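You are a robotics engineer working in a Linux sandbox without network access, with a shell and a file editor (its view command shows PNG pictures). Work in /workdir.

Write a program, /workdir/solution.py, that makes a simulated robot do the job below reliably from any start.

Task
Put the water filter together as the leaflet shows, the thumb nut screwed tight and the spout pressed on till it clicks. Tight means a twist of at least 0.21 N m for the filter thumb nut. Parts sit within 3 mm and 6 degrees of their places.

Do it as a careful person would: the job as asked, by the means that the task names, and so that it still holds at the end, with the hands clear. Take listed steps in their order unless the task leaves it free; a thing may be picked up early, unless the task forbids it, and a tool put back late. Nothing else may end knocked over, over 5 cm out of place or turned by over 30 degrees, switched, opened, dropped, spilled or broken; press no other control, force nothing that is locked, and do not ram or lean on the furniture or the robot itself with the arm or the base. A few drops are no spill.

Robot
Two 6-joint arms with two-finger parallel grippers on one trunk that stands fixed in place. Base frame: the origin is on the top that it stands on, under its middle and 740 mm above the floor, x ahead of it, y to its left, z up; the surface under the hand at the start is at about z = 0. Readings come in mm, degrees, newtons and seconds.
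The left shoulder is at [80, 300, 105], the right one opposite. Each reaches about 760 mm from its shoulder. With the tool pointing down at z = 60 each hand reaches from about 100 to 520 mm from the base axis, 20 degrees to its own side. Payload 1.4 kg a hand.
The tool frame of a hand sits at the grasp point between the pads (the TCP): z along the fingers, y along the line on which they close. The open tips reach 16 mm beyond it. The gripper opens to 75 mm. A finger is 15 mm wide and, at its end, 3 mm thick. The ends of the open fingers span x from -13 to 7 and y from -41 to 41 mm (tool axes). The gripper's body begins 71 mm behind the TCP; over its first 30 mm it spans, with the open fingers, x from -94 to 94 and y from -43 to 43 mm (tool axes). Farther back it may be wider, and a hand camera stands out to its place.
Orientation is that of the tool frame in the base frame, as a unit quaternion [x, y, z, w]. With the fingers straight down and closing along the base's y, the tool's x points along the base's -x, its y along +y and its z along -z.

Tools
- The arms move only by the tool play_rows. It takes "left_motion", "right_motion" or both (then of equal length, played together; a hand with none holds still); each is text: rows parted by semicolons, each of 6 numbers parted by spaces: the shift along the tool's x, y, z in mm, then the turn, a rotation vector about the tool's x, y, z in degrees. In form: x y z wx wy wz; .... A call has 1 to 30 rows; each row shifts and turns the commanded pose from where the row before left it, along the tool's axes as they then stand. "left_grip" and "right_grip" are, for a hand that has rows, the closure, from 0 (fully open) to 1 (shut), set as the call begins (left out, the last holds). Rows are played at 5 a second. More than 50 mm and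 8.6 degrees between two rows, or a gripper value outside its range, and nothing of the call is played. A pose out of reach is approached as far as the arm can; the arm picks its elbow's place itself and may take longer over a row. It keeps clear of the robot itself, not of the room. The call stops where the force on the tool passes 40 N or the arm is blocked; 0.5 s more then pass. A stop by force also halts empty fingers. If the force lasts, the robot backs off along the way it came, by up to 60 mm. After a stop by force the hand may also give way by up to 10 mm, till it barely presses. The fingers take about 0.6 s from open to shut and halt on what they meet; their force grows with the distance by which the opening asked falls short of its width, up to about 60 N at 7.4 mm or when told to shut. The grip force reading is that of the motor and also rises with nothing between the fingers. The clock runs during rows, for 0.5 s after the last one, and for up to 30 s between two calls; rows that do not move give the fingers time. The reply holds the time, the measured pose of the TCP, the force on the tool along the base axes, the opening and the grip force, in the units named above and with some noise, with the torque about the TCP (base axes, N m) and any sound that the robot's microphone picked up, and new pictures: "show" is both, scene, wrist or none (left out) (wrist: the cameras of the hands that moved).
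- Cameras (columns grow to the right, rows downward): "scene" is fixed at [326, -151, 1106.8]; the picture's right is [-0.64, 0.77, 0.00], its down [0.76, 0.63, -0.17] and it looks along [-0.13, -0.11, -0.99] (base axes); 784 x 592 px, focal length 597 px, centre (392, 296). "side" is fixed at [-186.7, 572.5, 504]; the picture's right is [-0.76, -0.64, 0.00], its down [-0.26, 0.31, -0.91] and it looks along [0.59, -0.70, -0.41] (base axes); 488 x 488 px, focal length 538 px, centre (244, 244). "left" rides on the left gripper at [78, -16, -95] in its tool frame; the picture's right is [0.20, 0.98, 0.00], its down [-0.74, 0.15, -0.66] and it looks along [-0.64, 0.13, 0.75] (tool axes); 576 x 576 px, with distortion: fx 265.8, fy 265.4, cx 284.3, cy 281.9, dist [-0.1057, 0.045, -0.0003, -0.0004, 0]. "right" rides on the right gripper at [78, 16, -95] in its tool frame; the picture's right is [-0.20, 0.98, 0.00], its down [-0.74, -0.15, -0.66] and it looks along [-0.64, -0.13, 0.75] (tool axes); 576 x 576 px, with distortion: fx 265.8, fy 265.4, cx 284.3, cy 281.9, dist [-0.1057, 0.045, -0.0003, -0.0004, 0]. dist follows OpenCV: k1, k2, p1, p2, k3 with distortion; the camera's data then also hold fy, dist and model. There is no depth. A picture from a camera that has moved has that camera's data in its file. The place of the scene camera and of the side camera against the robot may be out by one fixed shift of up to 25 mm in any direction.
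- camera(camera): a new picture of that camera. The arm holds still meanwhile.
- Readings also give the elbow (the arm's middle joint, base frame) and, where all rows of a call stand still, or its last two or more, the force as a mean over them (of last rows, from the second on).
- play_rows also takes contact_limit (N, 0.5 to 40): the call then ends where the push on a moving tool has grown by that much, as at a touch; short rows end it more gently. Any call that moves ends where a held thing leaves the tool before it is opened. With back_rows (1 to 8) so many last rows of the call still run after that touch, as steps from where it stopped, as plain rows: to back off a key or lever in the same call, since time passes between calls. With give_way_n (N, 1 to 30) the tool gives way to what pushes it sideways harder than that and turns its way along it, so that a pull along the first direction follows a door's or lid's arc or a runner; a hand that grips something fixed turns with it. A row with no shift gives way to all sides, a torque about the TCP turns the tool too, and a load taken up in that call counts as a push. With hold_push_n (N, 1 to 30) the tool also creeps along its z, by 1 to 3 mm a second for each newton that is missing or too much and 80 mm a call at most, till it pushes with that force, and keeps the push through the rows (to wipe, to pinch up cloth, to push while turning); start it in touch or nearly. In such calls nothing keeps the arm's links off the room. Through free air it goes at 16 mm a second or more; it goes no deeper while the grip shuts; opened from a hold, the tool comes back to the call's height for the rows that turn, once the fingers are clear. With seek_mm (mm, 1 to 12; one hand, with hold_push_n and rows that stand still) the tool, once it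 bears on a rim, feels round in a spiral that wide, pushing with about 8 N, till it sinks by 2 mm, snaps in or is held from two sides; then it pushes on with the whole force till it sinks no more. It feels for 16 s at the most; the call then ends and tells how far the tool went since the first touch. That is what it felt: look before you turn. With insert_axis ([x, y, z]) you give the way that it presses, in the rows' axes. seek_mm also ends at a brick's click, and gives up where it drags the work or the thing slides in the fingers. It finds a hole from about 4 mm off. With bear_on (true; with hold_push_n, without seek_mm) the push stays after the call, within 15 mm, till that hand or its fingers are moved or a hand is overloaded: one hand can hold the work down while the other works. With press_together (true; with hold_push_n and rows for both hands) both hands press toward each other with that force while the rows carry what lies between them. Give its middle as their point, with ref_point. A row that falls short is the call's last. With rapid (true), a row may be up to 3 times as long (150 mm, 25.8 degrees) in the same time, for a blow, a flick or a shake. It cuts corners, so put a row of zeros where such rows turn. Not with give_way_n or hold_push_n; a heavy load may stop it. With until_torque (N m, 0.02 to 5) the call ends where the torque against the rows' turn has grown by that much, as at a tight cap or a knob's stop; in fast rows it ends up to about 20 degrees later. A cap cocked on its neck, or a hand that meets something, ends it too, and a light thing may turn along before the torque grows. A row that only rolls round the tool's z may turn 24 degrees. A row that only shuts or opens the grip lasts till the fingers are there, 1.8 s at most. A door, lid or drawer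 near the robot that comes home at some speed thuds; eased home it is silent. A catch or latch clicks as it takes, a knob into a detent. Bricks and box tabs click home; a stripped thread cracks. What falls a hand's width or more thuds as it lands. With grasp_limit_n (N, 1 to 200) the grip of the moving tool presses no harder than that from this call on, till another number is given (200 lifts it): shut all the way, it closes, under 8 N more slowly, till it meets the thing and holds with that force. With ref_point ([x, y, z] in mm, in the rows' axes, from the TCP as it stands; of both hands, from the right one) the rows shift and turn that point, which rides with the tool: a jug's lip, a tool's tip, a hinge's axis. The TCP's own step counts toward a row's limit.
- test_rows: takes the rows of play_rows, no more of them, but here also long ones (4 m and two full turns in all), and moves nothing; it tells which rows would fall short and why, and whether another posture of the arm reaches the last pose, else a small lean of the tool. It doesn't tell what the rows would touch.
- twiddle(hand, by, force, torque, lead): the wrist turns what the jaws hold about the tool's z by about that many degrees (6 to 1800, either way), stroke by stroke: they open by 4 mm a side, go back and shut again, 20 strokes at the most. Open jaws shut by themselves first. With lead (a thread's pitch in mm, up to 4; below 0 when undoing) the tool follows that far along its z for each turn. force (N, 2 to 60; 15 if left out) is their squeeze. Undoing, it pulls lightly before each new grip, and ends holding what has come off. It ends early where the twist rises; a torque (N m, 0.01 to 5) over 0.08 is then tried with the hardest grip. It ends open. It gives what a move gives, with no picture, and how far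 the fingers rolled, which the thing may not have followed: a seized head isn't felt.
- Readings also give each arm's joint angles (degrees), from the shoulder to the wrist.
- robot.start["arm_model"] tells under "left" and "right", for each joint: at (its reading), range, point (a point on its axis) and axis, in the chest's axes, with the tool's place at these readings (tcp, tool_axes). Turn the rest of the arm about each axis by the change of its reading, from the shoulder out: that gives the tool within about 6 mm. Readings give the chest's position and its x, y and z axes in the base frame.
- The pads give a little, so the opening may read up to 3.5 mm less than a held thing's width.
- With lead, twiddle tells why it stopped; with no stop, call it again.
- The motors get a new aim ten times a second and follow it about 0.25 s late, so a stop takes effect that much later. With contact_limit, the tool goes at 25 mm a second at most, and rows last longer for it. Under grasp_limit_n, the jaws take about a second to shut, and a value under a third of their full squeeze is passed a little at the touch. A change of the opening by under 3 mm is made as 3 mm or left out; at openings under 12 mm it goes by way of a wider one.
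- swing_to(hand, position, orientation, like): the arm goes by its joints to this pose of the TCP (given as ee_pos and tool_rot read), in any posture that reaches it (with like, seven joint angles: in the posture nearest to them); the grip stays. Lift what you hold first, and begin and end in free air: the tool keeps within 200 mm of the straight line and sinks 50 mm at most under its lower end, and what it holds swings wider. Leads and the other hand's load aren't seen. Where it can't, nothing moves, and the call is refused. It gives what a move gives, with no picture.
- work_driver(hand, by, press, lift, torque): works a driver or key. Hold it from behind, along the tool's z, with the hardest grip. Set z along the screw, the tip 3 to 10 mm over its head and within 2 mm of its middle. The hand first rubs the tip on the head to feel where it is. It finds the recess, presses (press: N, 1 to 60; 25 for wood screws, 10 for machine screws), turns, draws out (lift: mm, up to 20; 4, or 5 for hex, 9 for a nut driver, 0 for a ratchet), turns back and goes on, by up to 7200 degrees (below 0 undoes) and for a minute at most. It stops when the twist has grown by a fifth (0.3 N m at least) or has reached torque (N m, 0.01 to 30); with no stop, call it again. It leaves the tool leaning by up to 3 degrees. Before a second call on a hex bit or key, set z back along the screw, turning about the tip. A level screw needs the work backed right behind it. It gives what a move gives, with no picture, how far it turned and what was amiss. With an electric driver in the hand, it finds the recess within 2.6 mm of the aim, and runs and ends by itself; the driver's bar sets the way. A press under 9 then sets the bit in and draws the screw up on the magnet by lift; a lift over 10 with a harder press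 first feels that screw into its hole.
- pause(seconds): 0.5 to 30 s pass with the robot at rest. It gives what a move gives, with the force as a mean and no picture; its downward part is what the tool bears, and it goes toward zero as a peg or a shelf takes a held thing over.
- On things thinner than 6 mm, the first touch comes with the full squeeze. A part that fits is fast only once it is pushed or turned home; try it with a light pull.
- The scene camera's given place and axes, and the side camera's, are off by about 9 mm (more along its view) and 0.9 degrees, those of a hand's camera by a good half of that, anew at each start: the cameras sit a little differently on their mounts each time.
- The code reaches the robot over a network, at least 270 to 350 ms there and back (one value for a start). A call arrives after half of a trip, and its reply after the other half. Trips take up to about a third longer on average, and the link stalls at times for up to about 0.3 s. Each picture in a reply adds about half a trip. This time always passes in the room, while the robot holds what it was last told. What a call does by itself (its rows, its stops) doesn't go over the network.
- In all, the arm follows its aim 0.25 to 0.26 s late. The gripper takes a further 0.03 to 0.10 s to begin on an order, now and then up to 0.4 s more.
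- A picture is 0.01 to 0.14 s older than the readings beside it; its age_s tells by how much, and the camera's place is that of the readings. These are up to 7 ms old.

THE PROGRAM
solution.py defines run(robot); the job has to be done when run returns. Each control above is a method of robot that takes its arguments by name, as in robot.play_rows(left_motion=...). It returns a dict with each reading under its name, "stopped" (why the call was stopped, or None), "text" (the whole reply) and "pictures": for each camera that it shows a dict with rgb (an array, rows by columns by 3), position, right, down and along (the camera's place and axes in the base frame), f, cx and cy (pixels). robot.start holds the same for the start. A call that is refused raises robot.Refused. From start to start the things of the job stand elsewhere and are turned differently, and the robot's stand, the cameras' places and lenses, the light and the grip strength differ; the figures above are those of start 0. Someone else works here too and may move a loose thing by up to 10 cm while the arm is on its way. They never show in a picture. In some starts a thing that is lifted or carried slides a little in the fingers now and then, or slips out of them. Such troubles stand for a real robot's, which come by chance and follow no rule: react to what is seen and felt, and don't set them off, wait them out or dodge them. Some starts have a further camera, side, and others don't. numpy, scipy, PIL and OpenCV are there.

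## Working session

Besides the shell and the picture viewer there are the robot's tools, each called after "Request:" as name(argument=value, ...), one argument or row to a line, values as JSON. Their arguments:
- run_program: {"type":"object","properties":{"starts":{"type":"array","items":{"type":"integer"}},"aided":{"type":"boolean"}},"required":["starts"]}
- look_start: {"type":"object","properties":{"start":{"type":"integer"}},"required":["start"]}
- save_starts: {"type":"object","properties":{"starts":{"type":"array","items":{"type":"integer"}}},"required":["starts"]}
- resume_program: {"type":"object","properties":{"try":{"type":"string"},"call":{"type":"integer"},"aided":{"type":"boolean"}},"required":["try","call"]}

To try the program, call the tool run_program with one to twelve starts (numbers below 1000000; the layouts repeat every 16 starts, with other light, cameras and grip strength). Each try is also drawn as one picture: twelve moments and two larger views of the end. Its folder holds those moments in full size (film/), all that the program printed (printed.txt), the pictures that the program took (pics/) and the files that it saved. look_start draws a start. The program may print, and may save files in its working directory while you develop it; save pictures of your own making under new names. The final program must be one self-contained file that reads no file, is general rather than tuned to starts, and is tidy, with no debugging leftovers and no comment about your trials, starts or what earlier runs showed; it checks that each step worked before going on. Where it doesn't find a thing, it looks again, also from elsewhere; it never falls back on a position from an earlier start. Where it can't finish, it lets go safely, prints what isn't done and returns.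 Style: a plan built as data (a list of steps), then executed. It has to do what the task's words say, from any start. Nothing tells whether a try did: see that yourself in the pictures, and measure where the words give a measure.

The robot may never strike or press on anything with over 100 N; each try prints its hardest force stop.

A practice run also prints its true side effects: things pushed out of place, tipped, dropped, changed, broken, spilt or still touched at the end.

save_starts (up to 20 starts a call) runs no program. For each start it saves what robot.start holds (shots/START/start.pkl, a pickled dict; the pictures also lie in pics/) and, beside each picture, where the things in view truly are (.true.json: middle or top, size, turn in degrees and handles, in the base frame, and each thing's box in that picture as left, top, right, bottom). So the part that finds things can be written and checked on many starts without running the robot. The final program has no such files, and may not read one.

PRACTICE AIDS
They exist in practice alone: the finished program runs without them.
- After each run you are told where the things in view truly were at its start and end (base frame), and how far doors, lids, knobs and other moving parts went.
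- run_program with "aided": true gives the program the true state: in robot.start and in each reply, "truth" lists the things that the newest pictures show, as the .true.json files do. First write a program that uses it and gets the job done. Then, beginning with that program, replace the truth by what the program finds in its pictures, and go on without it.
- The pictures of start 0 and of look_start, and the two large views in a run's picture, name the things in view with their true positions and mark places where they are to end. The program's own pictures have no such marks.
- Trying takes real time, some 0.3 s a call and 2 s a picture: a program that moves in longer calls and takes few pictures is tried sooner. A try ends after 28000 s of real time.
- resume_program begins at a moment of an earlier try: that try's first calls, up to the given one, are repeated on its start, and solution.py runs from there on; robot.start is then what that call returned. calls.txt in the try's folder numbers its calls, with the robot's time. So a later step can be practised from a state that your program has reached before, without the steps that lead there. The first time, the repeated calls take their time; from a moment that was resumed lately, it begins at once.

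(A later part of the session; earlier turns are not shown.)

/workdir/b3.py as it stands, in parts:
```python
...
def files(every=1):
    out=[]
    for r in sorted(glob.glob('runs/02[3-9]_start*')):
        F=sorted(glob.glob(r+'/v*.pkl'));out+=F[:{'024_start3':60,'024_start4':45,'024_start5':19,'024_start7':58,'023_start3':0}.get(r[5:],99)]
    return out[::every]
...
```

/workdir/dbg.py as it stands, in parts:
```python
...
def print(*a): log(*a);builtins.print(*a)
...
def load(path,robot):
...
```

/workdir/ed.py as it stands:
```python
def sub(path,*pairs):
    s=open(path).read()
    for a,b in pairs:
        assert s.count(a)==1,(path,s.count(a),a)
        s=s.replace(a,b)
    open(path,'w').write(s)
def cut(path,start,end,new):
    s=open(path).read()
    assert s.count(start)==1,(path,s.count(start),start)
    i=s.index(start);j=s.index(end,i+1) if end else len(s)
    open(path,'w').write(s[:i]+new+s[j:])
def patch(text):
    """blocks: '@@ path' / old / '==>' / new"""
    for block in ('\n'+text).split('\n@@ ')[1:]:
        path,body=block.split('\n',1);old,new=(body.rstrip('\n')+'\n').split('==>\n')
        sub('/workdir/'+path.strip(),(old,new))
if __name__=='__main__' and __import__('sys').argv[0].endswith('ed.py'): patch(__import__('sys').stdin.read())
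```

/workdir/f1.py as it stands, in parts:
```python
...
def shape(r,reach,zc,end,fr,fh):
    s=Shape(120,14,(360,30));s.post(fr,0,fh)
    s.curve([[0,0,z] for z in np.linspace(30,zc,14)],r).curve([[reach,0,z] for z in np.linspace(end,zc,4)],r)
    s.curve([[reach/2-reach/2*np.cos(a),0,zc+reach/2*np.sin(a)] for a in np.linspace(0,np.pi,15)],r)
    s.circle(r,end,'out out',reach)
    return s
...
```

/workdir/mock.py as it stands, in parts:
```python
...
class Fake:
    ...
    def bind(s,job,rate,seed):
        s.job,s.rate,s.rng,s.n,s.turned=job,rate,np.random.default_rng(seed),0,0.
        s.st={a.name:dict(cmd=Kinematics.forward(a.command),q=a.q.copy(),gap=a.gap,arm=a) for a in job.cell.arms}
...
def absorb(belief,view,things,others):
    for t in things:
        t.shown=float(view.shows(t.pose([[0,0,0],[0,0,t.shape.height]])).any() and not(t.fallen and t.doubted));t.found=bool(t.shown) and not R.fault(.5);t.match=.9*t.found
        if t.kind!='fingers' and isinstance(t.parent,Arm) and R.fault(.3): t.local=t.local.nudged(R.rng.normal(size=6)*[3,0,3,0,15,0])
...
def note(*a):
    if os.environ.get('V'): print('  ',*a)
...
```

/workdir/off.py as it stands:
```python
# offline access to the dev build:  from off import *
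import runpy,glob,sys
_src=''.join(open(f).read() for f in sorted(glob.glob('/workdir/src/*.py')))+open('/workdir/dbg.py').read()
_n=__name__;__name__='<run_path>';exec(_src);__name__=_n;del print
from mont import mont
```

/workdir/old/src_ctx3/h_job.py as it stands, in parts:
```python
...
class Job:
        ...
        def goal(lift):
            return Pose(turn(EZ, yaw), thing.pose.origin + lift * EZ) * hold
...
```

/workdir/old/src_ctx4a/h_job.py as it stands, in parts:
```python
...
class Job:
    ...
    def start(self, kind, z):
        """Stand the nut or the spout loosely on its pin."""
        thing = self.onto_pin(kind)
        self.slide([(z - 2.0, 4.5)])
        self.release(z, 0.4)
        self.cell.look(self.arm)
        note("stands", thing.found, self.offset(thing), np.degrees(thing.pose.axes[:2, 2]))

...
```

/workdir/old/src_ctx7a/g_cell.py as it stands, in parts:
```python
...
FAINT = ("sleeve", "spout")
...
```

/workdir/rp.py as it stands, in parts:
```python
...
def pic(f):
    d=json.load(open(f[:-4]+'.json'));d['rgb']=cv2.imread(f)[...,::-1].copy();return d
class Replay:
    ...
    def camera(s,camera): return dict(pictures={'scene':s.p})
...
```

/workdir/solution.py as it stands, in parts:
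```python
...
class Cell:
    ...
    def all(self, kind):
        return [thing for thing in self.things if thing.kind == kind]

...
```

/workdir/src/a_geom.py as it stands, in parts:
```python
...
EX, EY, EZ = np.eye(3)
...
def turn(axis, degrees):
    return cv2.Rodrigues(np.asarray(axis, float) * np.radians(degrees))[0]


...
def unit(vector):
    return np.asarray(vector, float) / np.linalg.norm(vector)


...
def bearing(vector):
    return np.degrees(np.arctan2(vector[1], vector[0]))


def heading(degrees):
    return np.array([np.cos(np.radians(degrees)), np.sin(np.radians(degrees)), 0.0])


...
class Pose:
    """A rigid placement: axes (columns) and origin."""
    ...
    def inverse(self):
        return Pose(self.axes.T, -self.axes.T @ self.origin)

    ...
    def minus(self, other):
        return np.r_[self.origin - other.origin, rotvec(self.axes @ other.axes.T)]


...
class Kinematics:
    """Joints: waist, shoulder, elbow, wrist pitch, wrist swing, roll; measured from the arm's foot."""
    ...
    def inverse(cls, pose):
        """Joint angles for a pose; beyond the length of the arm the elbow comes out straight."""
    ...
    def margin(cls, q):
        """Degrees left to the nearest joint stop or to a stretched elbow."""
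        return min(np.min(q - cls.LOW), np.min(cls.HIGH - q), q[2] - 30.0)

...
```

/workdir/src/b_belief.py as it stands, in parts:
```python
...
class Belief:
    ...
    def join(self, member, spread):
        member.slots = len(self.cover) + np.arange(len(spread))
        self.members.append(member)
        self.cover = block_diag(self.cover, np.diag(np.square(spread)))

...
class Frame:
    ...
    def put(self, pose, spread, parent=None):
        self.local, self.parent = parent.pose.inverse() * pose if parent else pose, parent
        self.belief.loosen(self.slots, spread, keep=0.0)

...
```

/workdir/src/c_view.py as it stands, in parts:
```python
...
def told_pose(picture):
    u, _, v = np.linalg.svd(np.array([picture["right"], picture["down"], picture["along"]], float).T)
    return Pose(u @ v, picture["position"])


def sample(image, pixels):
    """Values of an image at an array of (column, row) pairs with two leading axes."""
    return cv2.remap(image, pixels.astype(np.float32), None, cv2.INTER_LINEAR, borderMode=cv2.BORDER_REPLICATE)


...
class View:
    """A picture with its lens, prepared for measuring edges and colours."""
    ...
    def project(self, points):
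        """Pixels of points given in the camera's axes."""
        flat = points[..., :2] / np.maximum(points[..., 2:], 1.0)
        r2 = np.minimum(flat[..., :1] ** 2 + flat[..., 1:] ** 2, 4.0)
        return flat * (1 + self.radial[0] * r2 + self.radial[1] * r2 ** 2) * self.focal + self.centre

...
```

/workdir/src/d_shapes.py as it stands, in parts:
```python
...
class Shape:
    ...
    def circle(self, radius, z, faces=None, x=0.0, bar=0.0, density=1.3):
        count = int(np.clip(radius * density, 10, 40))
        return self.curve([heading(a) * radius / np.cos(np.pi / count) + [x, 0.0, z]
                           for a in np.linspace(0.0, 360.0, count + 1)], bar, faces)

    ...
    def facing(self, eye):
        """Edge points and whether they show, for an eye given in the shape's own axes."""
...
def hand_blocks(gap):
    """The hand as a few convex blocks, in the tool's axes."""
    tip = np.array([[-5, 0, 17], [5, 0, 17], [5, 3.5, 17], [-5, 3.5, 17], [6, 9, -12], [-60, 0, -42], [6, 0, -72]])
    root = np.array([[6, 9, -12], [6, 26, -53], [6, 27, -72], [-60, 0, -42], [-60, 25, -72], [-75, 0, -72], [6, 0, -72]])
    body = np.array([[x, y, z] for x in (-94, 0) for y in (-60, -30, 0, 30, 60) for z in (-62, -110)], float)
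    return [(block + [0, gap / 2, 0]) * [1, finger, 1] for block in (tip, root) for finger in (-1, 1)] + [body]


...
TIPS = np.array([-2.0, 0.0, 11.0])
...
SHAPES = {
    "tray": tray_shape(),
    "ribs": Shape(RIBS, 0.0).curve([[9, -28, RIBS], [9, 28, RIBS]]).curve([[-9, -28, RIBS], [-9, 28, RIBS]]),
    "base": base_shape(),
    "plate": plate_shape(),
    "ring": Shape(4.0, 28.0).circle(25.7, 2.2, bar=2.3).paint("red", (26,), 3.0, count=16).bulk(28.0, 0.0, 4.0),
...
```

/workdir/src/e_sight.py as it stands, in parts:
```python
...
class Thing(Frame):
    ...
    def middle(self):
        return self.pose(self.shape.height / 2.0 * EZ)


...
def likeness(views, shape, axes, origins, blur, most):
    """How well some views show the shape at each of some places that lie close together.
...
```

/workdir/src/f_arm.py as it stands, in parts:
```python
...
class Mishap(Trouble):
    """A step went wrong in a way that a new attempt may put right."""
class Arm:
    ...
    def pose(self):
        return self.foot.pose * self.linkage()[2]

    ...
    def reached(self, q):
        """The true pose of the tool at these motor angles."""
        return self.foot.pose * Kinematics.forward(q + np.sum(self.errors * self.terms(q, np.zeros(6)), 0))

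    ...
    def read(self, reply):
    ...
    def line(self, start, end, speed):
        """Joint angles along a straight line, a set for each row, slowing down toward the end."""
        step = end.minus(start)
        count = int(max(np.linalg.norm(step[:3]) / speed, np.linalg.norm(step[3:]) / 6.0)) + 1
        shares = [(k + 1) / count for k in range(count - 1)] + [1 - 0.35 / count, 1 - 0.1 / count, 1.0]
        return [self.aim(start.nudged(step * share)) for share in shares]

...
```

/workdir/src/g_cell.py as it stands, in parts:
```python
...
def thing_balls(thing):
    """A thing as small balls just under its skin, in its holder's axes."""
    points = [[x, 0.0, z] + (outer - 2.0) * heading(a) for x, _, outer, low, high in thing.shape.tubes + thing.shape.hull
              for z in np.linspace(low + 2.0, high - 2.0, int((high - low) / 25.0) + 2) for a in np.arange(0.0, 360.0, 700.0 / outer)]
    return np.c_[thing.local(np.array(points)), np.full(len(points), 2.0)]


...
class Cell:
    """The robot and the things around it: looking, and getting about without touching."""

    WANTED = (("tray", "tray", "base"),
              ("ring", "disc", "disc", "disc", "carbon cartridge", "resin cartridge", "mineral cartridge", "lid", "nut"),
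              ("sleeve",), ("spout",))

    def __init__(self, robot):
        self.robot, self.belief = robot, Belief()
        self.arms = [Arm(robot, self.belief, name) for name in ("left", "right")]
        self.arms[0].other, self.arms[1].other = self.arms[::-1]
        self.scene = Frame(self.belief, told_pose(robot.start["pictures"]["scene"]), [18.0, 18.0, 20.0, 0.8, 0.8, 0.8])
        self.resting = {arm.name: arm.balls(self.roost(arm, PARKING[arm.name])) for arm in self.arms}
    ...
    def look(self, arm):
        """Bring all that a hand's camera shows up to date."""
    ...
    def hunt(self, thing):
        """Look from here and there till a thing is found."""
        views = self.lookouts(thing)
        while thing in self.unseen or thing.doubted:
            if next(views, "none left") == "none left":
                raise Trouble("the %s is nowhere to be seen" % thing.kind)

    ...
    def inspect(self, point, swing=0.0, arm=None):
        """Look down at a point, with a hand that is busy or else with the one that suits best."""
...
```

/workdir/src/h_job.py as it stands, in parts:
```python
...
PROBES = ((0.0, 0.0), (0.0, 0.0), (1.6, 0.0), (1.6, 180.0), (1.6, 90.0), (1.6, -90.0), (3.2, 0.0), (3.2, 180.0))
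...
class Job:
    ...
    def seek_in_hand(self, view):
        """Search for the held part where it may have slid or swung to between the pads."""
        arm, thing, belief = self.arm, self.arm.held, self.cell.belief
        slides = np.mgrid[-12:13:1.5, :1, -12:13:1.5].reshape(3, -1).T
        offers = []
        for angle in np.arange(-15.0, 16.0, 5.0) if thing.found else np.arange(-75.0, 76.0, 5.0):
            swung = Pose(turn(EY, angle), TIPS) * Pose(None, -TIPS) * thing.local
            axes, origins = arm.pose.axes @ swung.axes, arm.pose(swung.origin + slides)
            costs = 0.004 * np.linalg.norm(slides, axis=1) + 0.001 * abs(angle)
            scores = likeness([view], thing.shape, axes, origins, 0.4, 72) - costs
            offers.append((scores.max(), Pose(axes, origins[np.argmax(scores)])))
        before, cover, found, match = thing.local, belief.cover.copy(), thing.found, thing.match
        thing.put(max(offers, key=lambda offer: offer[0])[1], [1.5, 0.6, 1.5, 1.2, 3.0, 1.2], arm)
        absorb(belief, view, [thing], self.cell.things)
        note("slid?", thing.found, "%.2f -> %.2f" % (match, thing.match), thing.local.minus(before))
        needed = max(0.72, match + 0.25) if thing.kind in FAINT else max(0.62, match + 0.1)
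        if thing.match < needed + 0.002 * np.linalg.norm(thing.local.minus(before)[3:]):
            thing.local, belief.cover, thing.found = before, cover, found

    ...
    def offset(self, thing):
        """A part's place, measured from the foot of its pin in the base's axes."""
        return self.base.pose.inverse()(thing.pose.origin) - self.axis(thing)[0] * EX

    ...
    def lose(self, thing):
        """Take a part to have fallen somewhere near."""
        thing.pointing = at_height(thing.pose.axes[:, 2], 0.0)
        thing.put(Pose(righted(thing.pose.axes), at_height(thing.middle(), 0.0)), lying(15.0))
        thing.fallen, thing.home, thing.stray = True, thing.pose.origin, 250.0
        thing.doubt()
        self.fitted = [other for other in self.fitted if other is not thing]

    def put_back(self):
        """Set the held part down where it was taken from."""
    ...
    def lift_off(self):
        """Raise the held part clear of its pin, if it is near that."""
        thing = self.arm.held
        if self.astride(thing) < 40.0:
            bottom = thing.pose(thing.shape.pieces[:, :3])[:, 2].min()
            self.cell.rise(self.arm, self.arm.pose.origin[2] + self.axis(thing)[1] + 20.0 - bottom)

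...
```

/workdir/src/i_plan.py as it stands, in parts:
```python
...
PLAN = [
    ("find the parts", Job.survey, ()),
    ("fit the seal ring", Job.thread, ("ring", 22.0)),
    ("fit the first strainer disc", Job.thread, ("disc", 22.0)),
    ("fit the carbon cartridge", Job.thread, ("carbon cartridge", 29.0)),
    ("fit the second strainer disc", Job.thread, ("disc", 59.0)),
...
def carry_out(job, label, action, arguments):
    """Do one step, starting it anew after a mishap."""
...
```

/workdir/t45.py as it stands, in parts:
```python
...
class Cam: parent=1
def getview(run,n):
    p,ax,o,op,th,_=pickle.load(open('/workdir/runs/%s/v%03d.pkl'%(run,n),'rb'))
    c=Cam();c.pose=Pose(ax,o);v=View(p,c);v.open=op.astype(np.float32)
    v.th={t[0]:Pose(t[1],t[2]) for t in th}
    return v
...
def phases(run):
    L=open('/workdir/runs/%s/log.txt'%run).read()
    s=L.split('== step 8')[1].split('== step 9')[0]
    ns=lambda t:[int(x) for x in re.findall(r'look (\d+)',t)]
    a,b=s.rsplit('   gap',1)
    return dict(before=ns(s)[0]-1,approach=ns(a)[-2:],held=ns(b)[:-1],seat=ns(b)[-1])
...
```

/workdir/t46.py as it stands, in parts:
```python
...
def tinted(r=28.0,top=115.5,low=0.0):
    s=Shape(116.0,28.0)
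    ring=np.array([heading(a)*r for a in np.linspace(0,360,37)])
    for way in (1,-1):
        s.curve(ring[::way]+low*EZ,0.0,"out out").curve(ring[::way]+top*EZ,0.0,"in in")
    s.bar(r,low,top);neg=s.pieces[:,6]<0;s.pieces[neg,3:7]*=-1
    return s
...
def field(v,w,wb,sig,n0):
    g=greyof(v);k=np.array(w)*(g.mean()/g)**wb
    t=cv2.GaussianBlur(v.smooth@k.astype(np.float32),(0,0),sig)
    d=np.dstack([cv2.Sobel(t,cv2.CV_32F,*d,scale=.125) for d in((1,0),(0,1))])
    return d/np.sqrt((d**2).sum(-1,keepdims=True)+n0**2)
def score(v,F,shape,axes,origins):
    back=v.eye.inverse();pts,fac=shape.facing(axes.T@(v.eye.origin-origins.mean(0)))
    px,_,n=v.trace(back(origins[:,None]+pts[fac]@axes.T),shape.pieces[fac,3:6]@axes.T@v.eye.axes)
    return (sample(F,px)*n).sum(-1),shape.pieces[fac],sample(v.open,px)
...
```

View /workdir/v/a.png

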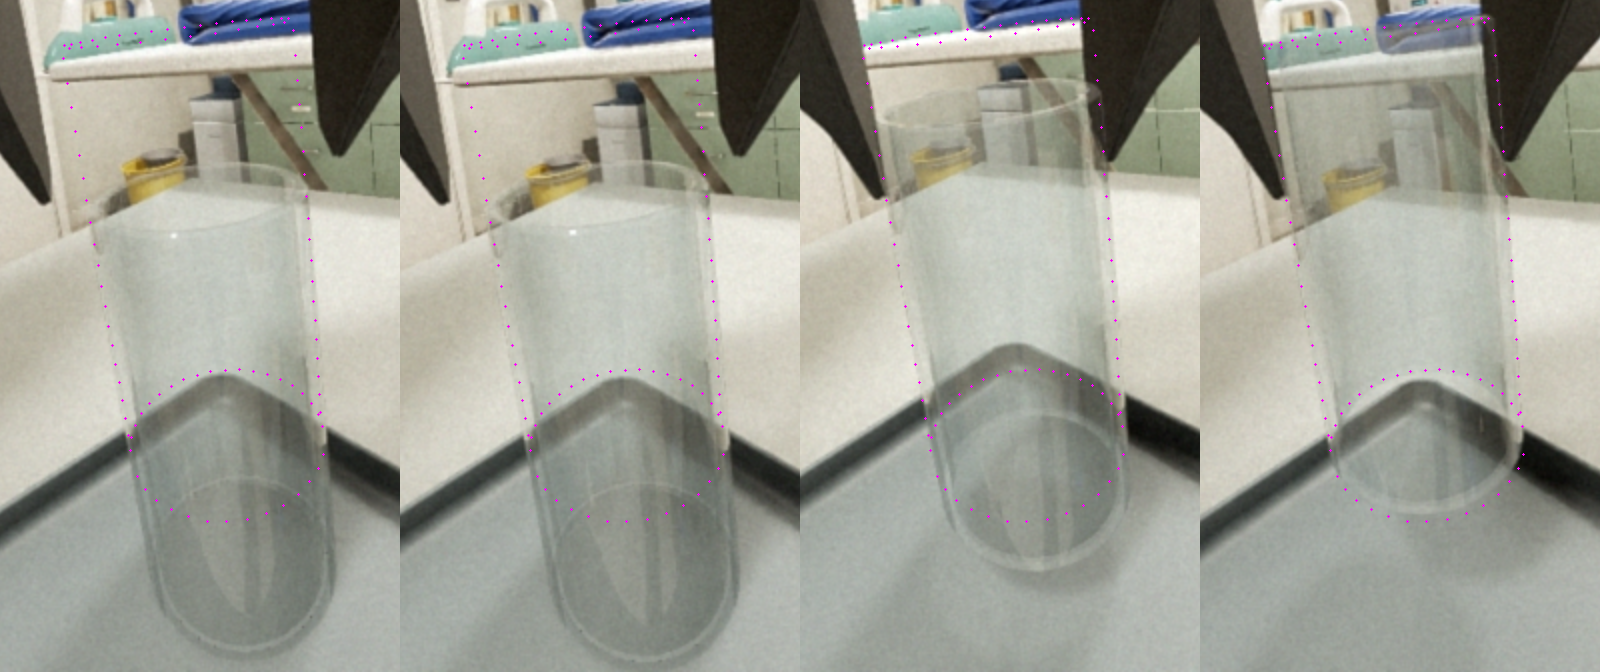

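```bash
cd /workdir && cat > t56.py <<'EOF'
exec(open('/workdir/rp.py').read())
exec(open('/workdir/t46.py').read().split("\nif __name")[0])
S=tinted(27.3)
def scan2(v,F,tool,local,angles,downs,outs,comb):
    res=[];down=tool.axes.T@-EZ;down=unit(down*[1,0,1]);out=np.cross(down,EY)
    g=np.array([(d,o) for d in downs for o in outs]);slides=g@[down,out]
    for a in angles:
        sw=Pose(turn(EY,a),TIPS)*Pose(None,-TIPS)*local
        axes,o=tool.axes@sw.axes,tool(sw.origin+slides)
        s,pc,op=score(v,F,S,axes,o);parts=[pc[:,6]!=0,(pc[:,6]==0)&(pc[:,2]<5),(pc[:,6]==0)&(pc[:,2]>100)]
        m=np.array([(s*op)[:,p].sum(1)/np.maximum(op[:,p].sum(1),.7*p.sum()) for p in parts])
        u=likeness([v],SHAPES['sleeve'],axes,o,.4,72)
        t=comb(m,u);k=np.argmax(t)
        res.append((t[k],a,g[k],np.r_[m[:,k],u[k]],Pose(axes,o[k])))
    return sorted(res,key=lambda r:-r[0])
gm=lambda m:np.prod(np.maximum(m,.02),0)**(1/3)
COMB={'signed':lambda m,u:gm(m),'unsigned':lambda m,u:u,'both':lambda m,u:(gm(m)+u)/2}
def frames59():
    R=Replay('038_start59','/workdir/runs/039_start59/start.pkl')
    job=load('039_start59/p8',None);arm=job.arm;nominal=job.taken.inverse()*job.source
    for n in [k for k in sorted(R.files) if 222<=k<290]:
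        p=pic(R.files[n]);c=Cam();c.pose=told_pose(p);v=View(p,c)
        for block in hand_blocks(55.): v.block(arm.camera.local.inverse()(block))
        yield n,v,v.eye*arm.camera.local.inverse(),nominal
def draw(v,poses):
    im=np.ascontiguousarray(v.rgb[...,::-1]);im=cv2.resize(im,None,fx=2,fy=2)
    for P,col in zip(poses,((0,200,0),(255,0,255),(0,0,255))):
        pts,fac=S.facing(P.inverse()(v.eye.origin))
        for q in v.project(v.eye.inverse()(P(pts[fac]))): cv2.circle(im,(int(q[0]*2),int(q[1]*2)),1,col,-1)
    return im[::-1,::-1][480:1152,440:760]
if __name__=='__main__':
    ims=[]
    for n,v,tool,nominal in list(frames59())[:9]:
        F=field(v,(-1,.5,.5),.7,1.6,.5);line=[];ps=[]
        for name,comb in COMB.items():
            b=scan2(v,F,tool,nominal,np.arange(-50,51,2.),np.arange(-6,32,2.),np.arange(-14,15,2.),comb)[0]
            line.append('%.2f a%3d %s %s'%(b[0],b[1],b[2],np.round(100*b[3])));ps.append(b[4])
        print(n,*line,sep=' | ');ims.append(draw(v,ps[:2]))
    cv2.imwrite('/workdir/v/a.png',np.hstack([ims[k] for k in (0,1,3,5,8)]))
EOF
OMP_NUM_THREADS=1 python3 t56.py
```

```text
222 | 0.41 a-10 [14. 12.] [57. 35. 36. 17.] | 0.56 a  4 [6. 0.] [ 38. -18. -43.  56.] | 0.39 a -4 [-6. -6.] [36. 21. 66. 40.]
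224 | 0.29 a -2 [ 6. 14.] [30. 22. 36. 35.] | 0.43 a-14 [16.  8.] [29. -1. 27. 43.] | 0.33 a-12 [16.  6.] [32. 26. 22. 40.]
226 | 0.27 a-18 [28. 14.] [29. 29. 23. 20.] | 0.45 a-14 [16.  4.] [27. -4.  9. 45.] | 0.30 a -6 [ 6. 12.] [25. 14. 27. 39.]
230 | 0.31 a-12 [8. 6.] [27. 24. 45. 36.] | 0.51 a-16 [16.  8.] [37. 31. 18. 51.] | 0.39 a-16 [16.  8.] [37. 31. 18. 51.]
232 | 0.22 a-38 [10. 10.] [42. 12. 22. 17.] | 0.39 a-12 [16.  8.] [26. -1.  2. 39.] | 0.27 a-18 [16.  8.] [38. 10. 17. 35.]
238 | 0.21 a-42 [ -4. -10.] [33. 19. 14. 12.] | 0.38 a-16 [14. 12.] [ 19. -14. -17.  38.] | 0.25 a-22 [16. 12.] [18. 17. 18. 33.]
240 | 0.27 a-22 [16. 12.] [34. 17. 34. 36.] | 0.38 a-12 [14. 14.] [ 5. 18.  2. 38.] | 0.32 a-22 [16. 12.] [34. 17. 34. 36.]
244 | 0.24 a-18 [16. 12.] [23. 22. 29. 32.] | 0.42 a-16 [14. 10.] [29. -3. -1. 42.] | 0.28 a-18 [16. 12.] [23. 22. 29. 32.]
247 | 0.22 a-20 [14. 10.] [31. 15. 23. 38.] | 0.42 a-24 [14.  6.] [29. -5. 10. 42.] | 0.30 a-20 [14. 10.] [31. 15. 23. 38.]
```

View /workdir/v/a.png

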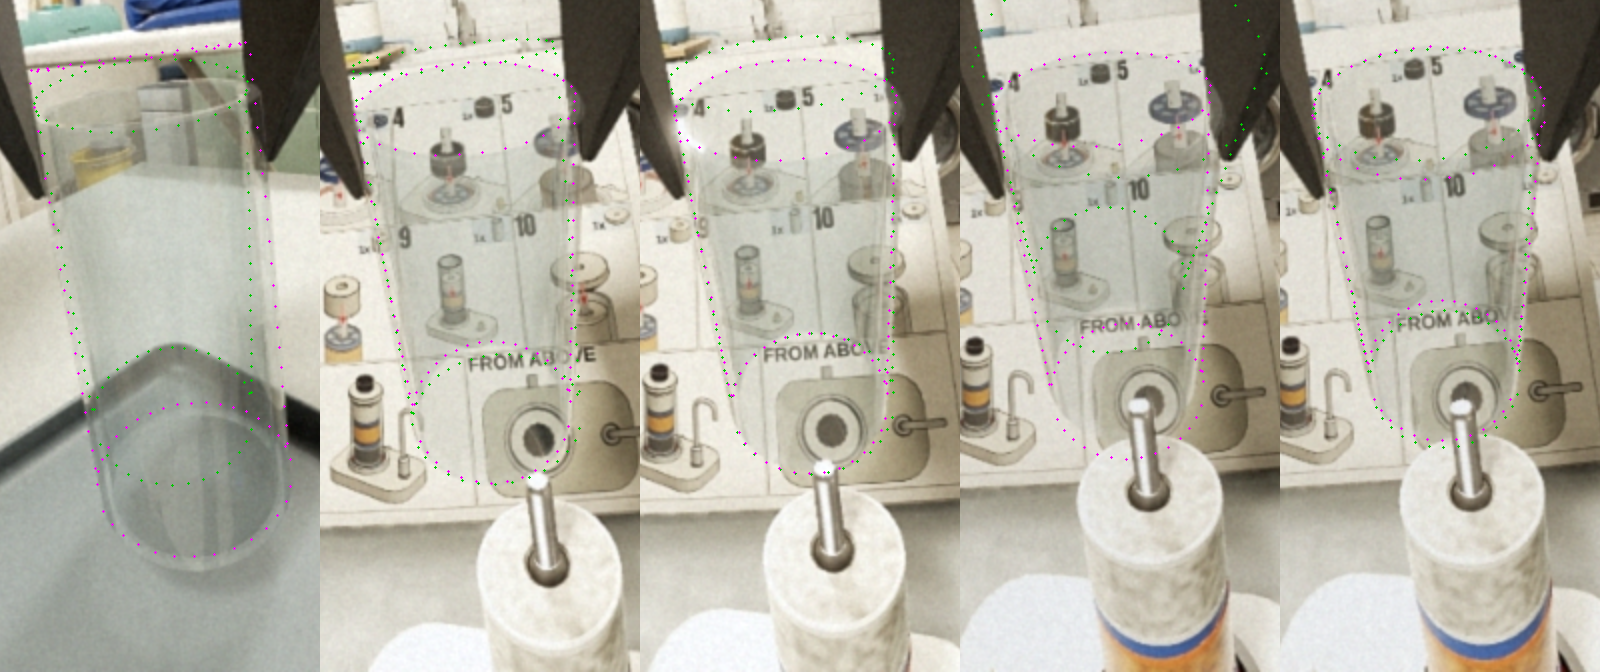

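```bash
cd /workdir && cat > t57.py <<'EOF'
exec(open('/workdir/t56.py').read().split("\nif __name")[0])
ANG=np.arange(-45,46,3.);G=np.array([(d,o) for d in np.arange(-6,28,1.5) for o in np.arange(-12,13,1.5)])
def table(views,local):
    down=-local.axes[:,2];out=np.cross(down,EY);T=[];Fo=[]
    for a in ANG:
        sw=Pose(turn(EY,a),TIPS)*Pose(None,-TIPS)*local
        o=sw.origin+G@[down,out];T.append(likeness(views,SHAPES['sleeve'],sw.axes,o,.4,int(sys.argv[1])));Fo.append((o-local.origin)@np.array([down,out]).T)
    return np.array(T),np.array(Fo)
def judge(views,local):
    T,Fo=table(views,local);near=(np.abs(Fo)<6).all(-1)&(np.abs(ANG)<7)[:,None];far=np.linalg.norm(Fo,axis=-1)>12
    i,k=np.unravel_index(np.argmax(T*far),T.shape)
    return '%2d/%2d%s a%3d %3d %3d'%(100*T[near].max(),100*T[i,k],'*' if T[i,k]>T[near].max() else ' ',ANG[i],*Fo[i,k])
def own(v,mount):
    v.eye=mount;return v
job=load('039_start59/p8',None);fr=list(frames59())[:4];vs=[own(f[1],job.arm.camera.local) for f in fr]
print('59 bad   ',*[judge(s,fr[0][3]) for s in (vs[:1],vs[1:2],vs[2:3],vs[:2],vs[1:3],vs[:3])],sep=' | ')
for r in RUNS:
    job=load(r+'/p8',None);arm=job.arm;nominal=job.taken.inverse()*job.source
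    vs=[own(getview(r,n),arm.camera.local) for n in phases(r)['held'][:3]]
    print(r[1:3],r[9:].ljust(6),*[judge(s,nominal) for s in (vs[:1],vs[1:2],vs[2:3],vs[:2],vs[1:3],vs[:3])],sep=' | ')
EOF
time OMP_NUM_THREADS=1 python3 t57.py 108
```

```text
59 bad    | 52/51  a  0  18   4 | 36/43* a-18  12  25 | 36/48* a-15  13  31 | 47/43  a -3   4  12 | 39/42* a-15  13  29 | 45/40  a -3   4  12
31 | 32     | 34/40* a  0   4  11 | 42/40  a  6  -6 -13 | 39/42* a -6  26   4 | 39/37  a -6  -1  18 | 42/41  a-12  -7  26 | 38/39* a-12  -7  26
31 | 33     | 49/52* a  0   9  11 | 55/52  a  0   7  11 | 54/47  a -3   1  16 | 55/51  a  0   9  11 | 58/48  a -3   1  15 | 56/44  a -3   1  13
31 | 35     | 56/48  a -3  -4  11 | 46/39  a  0  -2  11 | 47/41  a  0   1  11 | 58/46  a -3  -4  11 | 50/42  a  0   1  11 | 56/46  a -6  -3  14
31 | 36     | 54/43  a -3   0  13 | 50/49  a -3   0  16 | 49/45  a -6   1  20 | 56/48  a -3   0  14 | 53/51  a -3   0  16 | 56/49  a -3   0  14
31 | 37     | 49/51* a  0   5  10 | 54/46  a -3   7  13 | 49/41  a  0  23  -1 | 54/46  a -3   7  13 | 52/43  a -3   1  13 | 51/44  a -3   1  13
31 | 39     | 56/53  a  0   1  11 | 50/48  a  0   1  11 | 49/47  a  0   1  11 | 52/55* a  0   1  11 | 53/50  a  0   1  11 | 54/53  a  0   1  11
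31 | 40     | 46/40  a  0   2  11 | 48/43  a  0  -5  10 | 37/41* a  0  20   0 | 47/43  a -3   0  13 | 43/39  a  0  -5  10 | 47/41  a -3  -6  13
31 | 41     | 40/39  a -3  13  12 | 47/41  a  0  -1  11 | 47/47  a  0   2  11 | 43/38  a-12  -7  24 | 46/46  a-12  -7  24 | 44/44  a-12  -7  24
31 | 42     | 44/37  a -6  -3  11 | 54/48  a  9   0 -12 | 52/48  a  3  -1 -16 | 52/44  a  9   0 -12 | 55/47  a -3  -3  16 | 54/44  a  3  -1 -14
31 | 43     | 48/51* a  0   7  10 | 52/43  a -3  10   7 | 59/42  a  0  11   1 | 54/44  a  0   4  11 | 53/41  a-12   2  14 | 54/41  a -6   2  11
33 | 106    | 41/35  a 15  -6 -11 | 47/46  a  6  -6 -10 | 44/35  a 15  17 -26 | 43/39  a  6  -6 -10 | 44/39  a-12  -6  29 | 46/37  a-12  -8  18
33 | 111    | 51/44  a -3  -6  10 | 47/39  a  0  -2  11 | 40/42* a -9  -5  22 | 49/42  a -3  -1  11 | 44/40  a  0   1  11 | 48/43  a  0   1  11
33 | 119    | 52/44  a -3  -6  11 | 34/32  a-21  21  19 | 35/36* a  0   1  11 | 46/40  a  0   1  11 | 37/35  a  0   1  11 | 46/40  a  0   1  11
33 | 20     | 46/40  a-15   1  12 | 51/51  a  3  16   4 | 52/52* a  0  10   8 | 50/48  a-12   4  12 | 54/47  a -3  -1  13 | 54/45  a-15   1  12
33 | 27     | 40/53* a  0  13  11 | 43/43* a  3  13  -5 | 41/43* a  0  17  -2 | 42/44* a  0  14  -2 | 43/37  a  0  -1  11 | 44/41  a  0  14  -2
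33 | 38     | 46/41  a  0   2  11 | 47/44  a -3   2  16 | 42/42  a  0  -5  10 | 43/43  a -3   2  16 | 47/41  a -6   0  14 | 42/39  a -3   2  16
33 | 42     | 53/34  a  9  -6 -10 | 56/45  a  9  -3 -11 | 59/42  a  3  22  -2 | 57/41  a  9  -3 -11 | 61/44  a  9  -3 -11 | 59/42  a  9  -5 -11
33 | 44     | 44/41  a -3  -6  13 | 50/41  a  3  26  -4 | 45/44  a  3  22  -5 | 53/45  a -3  -6  13 | 53/41  a  3  22  -5 | 54/42  a -3  -6  13
33 | 45     | 46/43  a -3   0  13 | 50/37  a  6  -3 -11 | 40/37  a  0  25   1 | 50/42  a -3   0  13 | 47/38  a -3  -4  13 | 51/39  a -9  -5  16
33 | 46     | 44/40  a  0   3  11 | 53/44  a  0  -4  11 | 38/40* a-27  -9  49 | 51/43  a -3  -6  13 | 45/45  a-27  -7  44 | 48/42  a-27  -7  44
33 | 47     | 63/50  a -3  -4  13 | 50/39  a -3   0  16 | 50/42  a -3  -1  14 | 55/45  a -3  -4  13 | 51/40  a -3  -3  16 | 53/45  a -3  -3  14
33 | 50     | 46/37  a  0   1  11 | 50/40  a  0  -3  11 | 43/36  a  6  -6 -10 | 51/40  a  0   1  11 | 49/40  a  0  -3  11 | 53/39  a  0  -3  11
37 | 101    | 63/59  a -3   5  11 | 47/40  a -3   4  11 | 48/41  a -3  25   4 | 57/52  a -3   4  11 | 51/39  a -3   4  11 | 57/48  a -9  -1  12
37 | 103    | 54/41  a -3  -6  11 | 31/32* a-33   7  40 | 26/35* a-21  21  27 | 47/39  a -3  -6  11 | 32/31  a-18   0  18 | 42/37  a  0   1  11
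37 | 104    | 48/41  a -3  -4  11 | 56/44  a -3  -4  14 | 53/47  a  6  -6 -11 | 56/45  a -3  -4  13 | 58/46  a  9  -6 -11 | 58/45  a  9  -6 -11
37 | 108    | 56/38  a -3  -6  11 | 53/47  a  0   1  11 | 53/38  a  9  -5 -11 | 58/42  a  0   1  11 | 57/43  a  0   1  11 | 58/43  a -3   0  13
39 | 48     | 50/34  a -3  -6  11 | 48/37  a  3  -6 -16 | 40/39  a  9  21  -5 | 51/35  a -3  -6  13 | 49/38  a  3  -6 -16 | 51/36  a -3  -6  10
39 | 59     | 47/51* a  0  10  10 | 47/35  a -3   1  13 | 46/35  a -3  -1  16 | 46/41  a  0   9   8 | 47/34  a  0   1  11 | 47/35  a -3   1  12
real	0m59.506s
user	0m55.740s
sys	0m0.862s
```

```bash
cd /workdir && for r in runs/03[1379]_start*; do echo -n "$(basename $r) "; awk '/== step 8/,/== step 9/' $r/log.txt | grep "   to " | sed -E 's/ +to ([0-9a-z.]+) c[0-9]+ \[ *([-0-9.]+) +([-0-9.]+) +([-0-9.]+) *\].*F \[.* ([-0-9.]+) *\]/\1:\4(\5)/' | sed 's/\.0:/:/' | tr '\n' ' '; echo; done | cut -c1-200
```

```text
031_start32 172:170.6(2.1) settled:168.(-1.8) 155:155.7(2.4) 124:125.3(3.3) 27:28.4(1.2) 
031_start33 172:169.6(2.7) settled:169.2(-1.3) 155:154.2(1.) 124:124.4(1.8) 27:26.9(1.5) 
031_start35 172:169.3(1.7) settled:169.4(-3.2) 155:154.5(2.9) 124:123.(3.1) 27:27.7(1.) 
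031_start36 172:170.6(2.8) settled:167.8(-4.9) 155:153.9(3.) 124:124.5(2.5) 34.5:35.6(1.5) 
031_start37 172:171.2(2.1) settled:168.1(-4.9) 155:154.4(1.8) 124:124.4(2.3) 27:26.5(1.6) 
031_start38 
031_start39 172:175.1(0.7) settled:169.9(0.5) 155:150.6(2.9) 124:123.1(1.7) 27:29.1(2.5) 
031_start40 172:171.5(2.4) settled:169.(2.1) 155:156.1(3.2) 124:125.(2.7) 27:27.9(1.6) 
031_start41 172:171.5(3.7) settled:168.3(-2.5) 155:156.(2.) 124:124.6(1.6) 27:27.5(1.4) 
031_start42 172:170.4(3.2) settled:169.3(2.7) 155:155.8(1.9) 124:123.8(2.5) 27:26.8(3.5) 
031_start43 172:170.5(3.1) settled:168.6(-1.2) 155:154.5(3.1) 124:123.8(1.9) 27:27.4(0.8) 
033_start106 172:171.2(3.5) settled:169.3(0.4) 155:154.(3.1) 124:124.6(2.4) 27:27.4(1.8) 
033_start111 172:170.5(2.2) settled:169.(1.9) 155:154.9(3.2) 124:123.6(2.3) 27:29.(3.9) 
033_start119 172:169.1(3.5) settled:169.8(-0.7) 155:153.9(3.) 124:123.4(2.6) 27:27.5(1.4) 
033_start20 172:170.1(1.9) settled:168.2(-2.7) 155:155.2(3.) 124:123.3(3.5) 39:39.4(2.2) 
033_start27 172:167.7(2.7) settled:168.6(-3.6) 155:156.9(2.4) 124:123.2(0.9) 27:26.9(1.3) 
033_start38 172:172.5(2.1) settled:169.2(-1.9) 155:154.4(3.4) 124:123.2(2.2) 27:30.1(4.) 
033_start42 172:171.4(2.9) settled:169.1(-0.2) 155:153.2(3.2) 124:125.(3.3) 27:27.6(2.1) 
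033_start44 172:170.2(1.7) settled:167.1(1.8) 155:155.1(2.7) 124:124.(2.3) 27:27.5(2.) 
033_start45 172:172.3(3.) settled:167.6(-0.2) 155:154.4(2.) 124:123.6(1.9) 27:27.7(1.6) 
033_start46 172:172.3(2.8) settled:169.7(-1.4) 155:155.3(3.) 124:124.9(2.4) 27:27.8(2.3) 
033_start47 172:171.3(3.1) settled:167.(1.6) 155:153.7(1.5) 124:124.5(2.7) 27:27.1(2.2) 
033_start50 172:171.9(3.1) settled:170.3(-0.2) 155:155.5(2.6) 124:123.9(2.8) 27:26.8(2.6) 
037_start101 172:171.1(2.6) settled:169.4(-1.2) 155:155.9(3.2) 124:124.8(2.4) 27:29.(2.4) 
037_start103 172:165.6(3.8) settled:170.3(-0.9) 155:152.(2.6) 124:123.1(2.9) 27:26.6(1.5) 
037_start104 172:173.1(1.5) settled:166.9(0.4) 155:155.2(3.3) 124:123.1(2.8) 27:30.6(3.5) 
037_start108 172:171.5(2.9) settled:168.3(0.) 155:155.(2.4) 124:124.2(2.3) 27:27.2(1.8) 
039_start48 172:170.9(2.5) settled:171.2(0.4) 155:155.3(1.7) 124:124.7(2.2) 27:27.7(1.2) 
039_start59 172:171.2(-0.7) 155:155.1(2.9) 124:125.9(2.1) 27:28.4(2.3) 
```

```bash
cd /workdir && python3 ed.py <<'EOF'
@@ src/g_cell.py
        Far behind the tips the hand's place is less sure, so its first millimetres from a part count for little.
        The same goes for the room to the right of the trays, where household things may stand.
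==>
        Far behind the tips the hand's place is less sure, so its first millimetres from a part count for little.
        The same goes for the room to the right of the trays, where household things may stand.
        A held thing is taken to have slid down in the fingers by a fifth of its height.
@@ src/g_cell.py
            balls = np.vstack([balls, thing_balls(arm.held)])
==>
            balls = np.vstack([balls, thing_balls(arm.held) - np.r_[0.2 * arm.held.shape.height * pose.axes[2], 0.0]])
@@ src/h_job.py
    def seek_in_hand(self, view):
        """Search for the held part where it may have slid or swung to between the pads."""
        arm, thing, belief = self.arm, self.arm.held, self.cell.belief
        slides = np.mgrid[-12:13:1.5, :1, -12:13:1.5].reshape(3, -1).T
        offers = []
        for angle in np.arange(-15.0, 16.0, 5.0) if thing.found else np.arange(-75.0, 76.0, 5.0):
            swung = Pose(turn(EY, angle), TIPS) * Pose(None, -TIPS) * thing.local
            axes, origins = arm.pose.axes @ swung.axes, arm.pose(swung.origin + slides)
            costs = 0.004 * np.linalg.norm(slides, axis=1) + 0.001 * abs(angle)
            scores = likeness([view], thing.shape, axes, origins, 0.4, 72) - costs
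            offers.append((scores.max(), Pose(axes, origins[np.argmax(scores)])))
        before, cover, found, match = thing.local, belief.cover.copy(), thing.found, thing.match
        thing.put(max(offers, key=lambda offer: offer[0])[1], [1.5, 0.6, 1.5, 1.2, 3.0, 1.2], arm)
        absorb(belief, view, [thing], self.cell.things)
==>
    def slid_pose(self, view, angles, drop, cost):
        """The likeliest pose of the held part if it has swung between the pads and sunk by up to `drop`, at a cost a mm."""
        arm, thing, offers = self.arm, self.arm.held, []
        down = unit(arm.pose.axes[2] * [-1.0, 0.0, -1.0])
        slides = np.mgrid[-12:drop + 1:1.5, -12:13:1.5].reshape(2, -1).T @ [down, np.cross(down, EY)]
        for angle in angles:
            swung = Pose(turn(EY, angle), TIPS) * Pose(None, -TIPS) * thing.local
            axes, origins = arm.pose.axes @ swung.axes, arm.pose(swung.origin + slides)
            costs = cost * np.linalg.norm(slides, axis=1) + 0.001 * abs(angle)
            scores = likeness([view], thing.shape, axes, origins, 0.4, 108 if thing.kind in FAINT else 72) - costs
            offers.append((scores.max(), Pose(axes, origins[np.argmax(scores)])))
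        return max(offers, key=lambda offer: offer[0])[1]

    def seek_in_hand(self, view):
        """Search for the held part where it may have moved to in the fingers; keep that place if it fits much better."""
        arm, thing, belief = self.arm, self.arm.held, self.cell.belief
        before, cover, found, match = thing.local, belief.cover.copy(), thing.found, thing.match
        angles = np.arange(-15.0, 16.0, 5.0) if found else np.arange(-75.0, 76.0, 5.0)
        thing.put(self.slid_pose(view, angles, 12.0, 0.004), [1.5, 0.6, 1.5, 1.2, 3.0, 1.2], arm)
        absorb(belief, view, [thing], self.cell.things)
@@ src/h_job.py
        for k, (far, way) in enumerate(PROBES):
            if k:
==>
        for k, (far, way) in enumerate(PROBES):
            if k > 1 and thing.kind == "sleeve" and self.offset(thing)[2] > 60.0:
                self.return_sleeve()
                raise Mishap("the sleeve does not go over the cartridges")
            if k:
@@ src/h_job.py
    def set_down(self, goal):
==>
    def return_sleeve(self):
        """Stand the sleeve down again: once it has moved in the fingers it shows too faintly to be led by sight."""
        arm = self.arm
        self.lift_off()
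        arm.held.put(self.slid_pose(self.cell.look(arm), np.arange(-45.0, 46.0, 3.0), 27.0, 0.001), np.ones(6), arm)
        note("sleeve is", (self.source.inverse() * self.taken * arm.held.local).minus(Pose()))
        self.put_back()

    def set_down(self, goal):
@@ src/h_job.py
        views = [cell.look(arm)]
        for swing in (50.0, -50.0):
==>
        views = [cell.look(arm)]
        if thing.kind == "sleeve" and not any(map(self.sleeved, (0.0, 50.0, -50.0))):
            self.lose(thing)
            raise Mishap("the sleeve is not round the cartridges")
        for swing in (50.0, -50.0):
@@ src/h_job.py
    def seated(self, thing, seat):
==>
    def sleeved(self, swing):
        """Look whether the sleeve is on: it mirrors the white base, so the black cartridge looks pale behind it."""
        self.cell.hunt(self.base)
        view = self.cell.inspect(self.base.pose(70.0 * EZ), swing, self.arm)
        if not view or not self.base.found:
            return False
        front = bearing(view.eye.origin - self.base.pose.origin)
        side = np.array([22.0 * heading(front + a) + z * EZ for a in range(-40, 41, 10) for z in (-6.0, 0.0, 6.0, 11.0)])
        black, white = (view.brightness(self.cell.all(name + " cartridge")[0].middle() + side) for name in ("carbon", "mineral"))
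        note("veil %.2f" % (black / white), view.eye.origin - self.base.pose.origin)
        return black > 0.64 * white

    def seated(self, thing, seat):
@@ src/c_view.py
    def trace(self, points, halves):
==>
    def brightness(self, points):
        """The typical brightness at some points of the room."""
        return np.median(sample(self.smooth, self.project(self.eye.inverse()(points))[None]))

    def trace(self, points, halves):
EOF
grep -n "def unit" -A3 src/a_geom.py; cat > t58.py <<'EOF'
# mock all layouts: route heights, veil view elevation
s=open('mock.py').read().split("for seed in map")[0];exec(s)
ROUTES=[]
_route=Cell.route
def route(self,arm,goal):
    t=time.process_time();p=_route(self,arm,goal);P=[arm.reached(q) for q in p]
    ROUTES.append((arm.held.kind[:3] if arm.held else '',max(x.origin[2] for x in P)-max(goal.origin[2],arm.pose.origin[2]),min(Kinematics.margin(q) for q in p),len(p),time.process_time()-t,
      max(np.degrees(np.arccos(min((x*arm.held.local).axes[2,2],1))) for x in P) if arm.held else 0,max(abs(q[4]) for q in p)));return p
Cell.route=route
def brightness(self,pts):
    d=self.eye.origin-pts.mean(0);op=sample(self.open,self.project(self.eye.inverse()(pts))[None]).mean()
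    EL.append('%.0f/%.1f'%(np.degrees(np.arctan2(d[2],np.hypot(*d[:2]))),op));return 1.
View.brightness=brightness
for r in sys.argv[1:]:
    R=Fake();job=load(r+'/p0',R);R.bind(job,0.,1);ROUTES.clear();EL=[]
    try:
        for k in range(1,len(PLAN)):
            if k not in (11,12): carry_out(job,*PLAN[k])
    except Trouble as e: print('STOP',k,e)
    print(r[9:],EL,'rows',sum(x[3] for x in ROUTES),'cpu %.1f'%max(x[4] for x in ROUTES),'marg %.1f q4 %.0f'%(min(x[2] for x in ROUTES),max(x[6] for x in ROUTES)),' '.join('%s+%.0f/%.0f'%(x[0],x[1],x[5]) for x in ROUTES if x[0]),flush=True)
EOF
export OMP_NUM_THREADS=1; (python3 t58.py 031_start{32,33,35,36,37,39,40,41} > /tmp/a.txt 2>&1 &  python3 t58.py 031_start{42,43} 033_start{38,44,45,46,47,50} > /tmp/b.txt 2>&1; wait); cat /tmp/a.txt /tmp/b.txt
```

```text
25:def unit(vector):
26-    return np.asarray(vector, float) / np.linalg.norm(vector)
27-
28-
32 ['61/1.0', '51/1.0'] rows 619 cpu 0.3 marg 3.6 q4 14 rin+9/0 dis+20/2 car+20/0 dis+18/4 res+27/0 dis+22/0 min+15/0 sle+46/22 lid+0/0 nut+14/0 spo+92/18
33 ['61/1.0', '52/1.0'] rows 610 cpu 0.4 marg 3.6 q4 27 rin+10/0 dis+21/2 car+18/0 dis+19/2 res+19/0 dis+20/0 min+14/0 sle+55/26 lid+8/4 nut+23/0 spo+23/6
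35 ['61/1.0', '52/1.0'] rows 633 cpu 0.4 marg 3.7 q4 27 rin+25/12 dis+24/14 car+23/0 dis+11/14 res+27/0 dis+9/2 min+25/16 sle+37/2 lid+0/2 nut+28/4 spo+12/1
36 ['70/1.0', '61/1.0'] rows 571 cpu 0.5 marg 3.0 q4 15 rin+6/0 dis+20/0 car+23/0 dis+22/0 res+32/0 dis+28/0 min+18/0 sle+67/10 lid+4/0 nut+18/0 spo+23/5
37 ['78/1.0', '72/1.0'] rows 631 cpu 0.4 marg 3.9 q4 20 rin+5/0 dis+20/2 car+18/0 dis+20/2 res+23/0 dis+22/0 min+15/0 sle+65/28 lid+22/0 nut+27/2 spo+27/8
39 ['61/1.0', '51/1.0'] rows 681 cpu 0.4 marg 3.7 q4 22 rin+19/2 dis+20/21 car+14/0 dis+8/10 res+16/0 dis+15/0 min+12/0 sle+38/0 lid+0/0 nut+27/4 spo+12/2
40 ['61/1.0', '51/1.0'] rows 630 cpu 0.4 marg 3.5 q4 19 rin+10/0 dis+20/2 car+16/0 dis+21/2 res+26/0 dis+23/0 min+15/0 sle+45/24 lid+0/0 nut+14/0 spo+140/28
41 ['78/1.0', '72/1.0'] rows 628 cpu 0.4 marg 3.5 q4 15 rin+7/0 dis+21/2 car+17/0 dis+20/0 res+18/0 dis+21/0 min+13/0 sle+58/22 lid+7/0 nut+19/0 spo+26/5
42 ['62/1.0', '52/1.0'] rows 685 cpu 0.3 marg 3.5 q4 18 rin+7/0 dis+20/0 car+18/0 dis+21/0 res+23/0 dis+24/0 min+16/0 sle+60/22 lid+13/0 nut+24/0 spo+30/11
43 ['61/1.0', '52/1.0'] rows 614 cpu 0.4 marg 3.6 q4 34 rin+6/0 dis+25/0 car+12/0 dis+23/2 res+15/0 dis+23/0 min+11/0 sle+49/28 lid+3/8 nut+20/6 spo+20/6
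38 ['61/1.0', '51/1.0'] rows 591 cpu 0.5 marg 3.6 q4 11 rin+26/0 dis+20/0 car+16/1 dis+21/0 res+25/0 dis+23/0 min+16/0 sle+46/24 lid+0/2 nut+14/0 spo+170/34
44 ['61/1.0', '52/1.0'] rows 565 cpu 0.3 marg 3.8 q4 17 rin+6/0 dis+24/2 car+14/0 dis+21/0 res+16/0 dis+21/0 min+13/0 sle+47/20 lid+0/0 nut+18/0 spo+20/6
45 ['61/1.0', '52/1.0'] rows 582 cpu 0.4 marg 3.9 q4 25 rin+6/0 dis+22/0 car+14/0 dis+21/0 res+16/4 dis+20/0 min+13/0 sle+52/26 lid+4/10 nut+25/0 spo+157/28
46 ['61/1.0', '51/1.0'] rows 581 cpu 0.4 marg 3.8 q4 17 rin+4/0 dis+22/4 car+17/0 dis+21/0 res+22/0 dis+22/0 min+16/0 sle+55/20 lid+0/0 nut+21/0 spo+41/9
47 ['61/1.0', '51/1.0'] rows 711 cpu 0.3 marg 3.7 q4 36 rin+28/20 dis+27/12 car+24/0 dis+14/12 res+23/0 dis+12/3 min+23/16 sle+39/2 lid+0/2 nut+23/10 spo+21/1
50 ['61/1.0', '52/1.0'] rows 595 cpu 0.4 marg 3.7 q4 14 rin+6/1 dis+21/2 car+22/0 dis+22/2 res+29/0 dis+24/0 min+17/0 sle+57/26 lid+10/0 nut+23/0 spo+25/8
```

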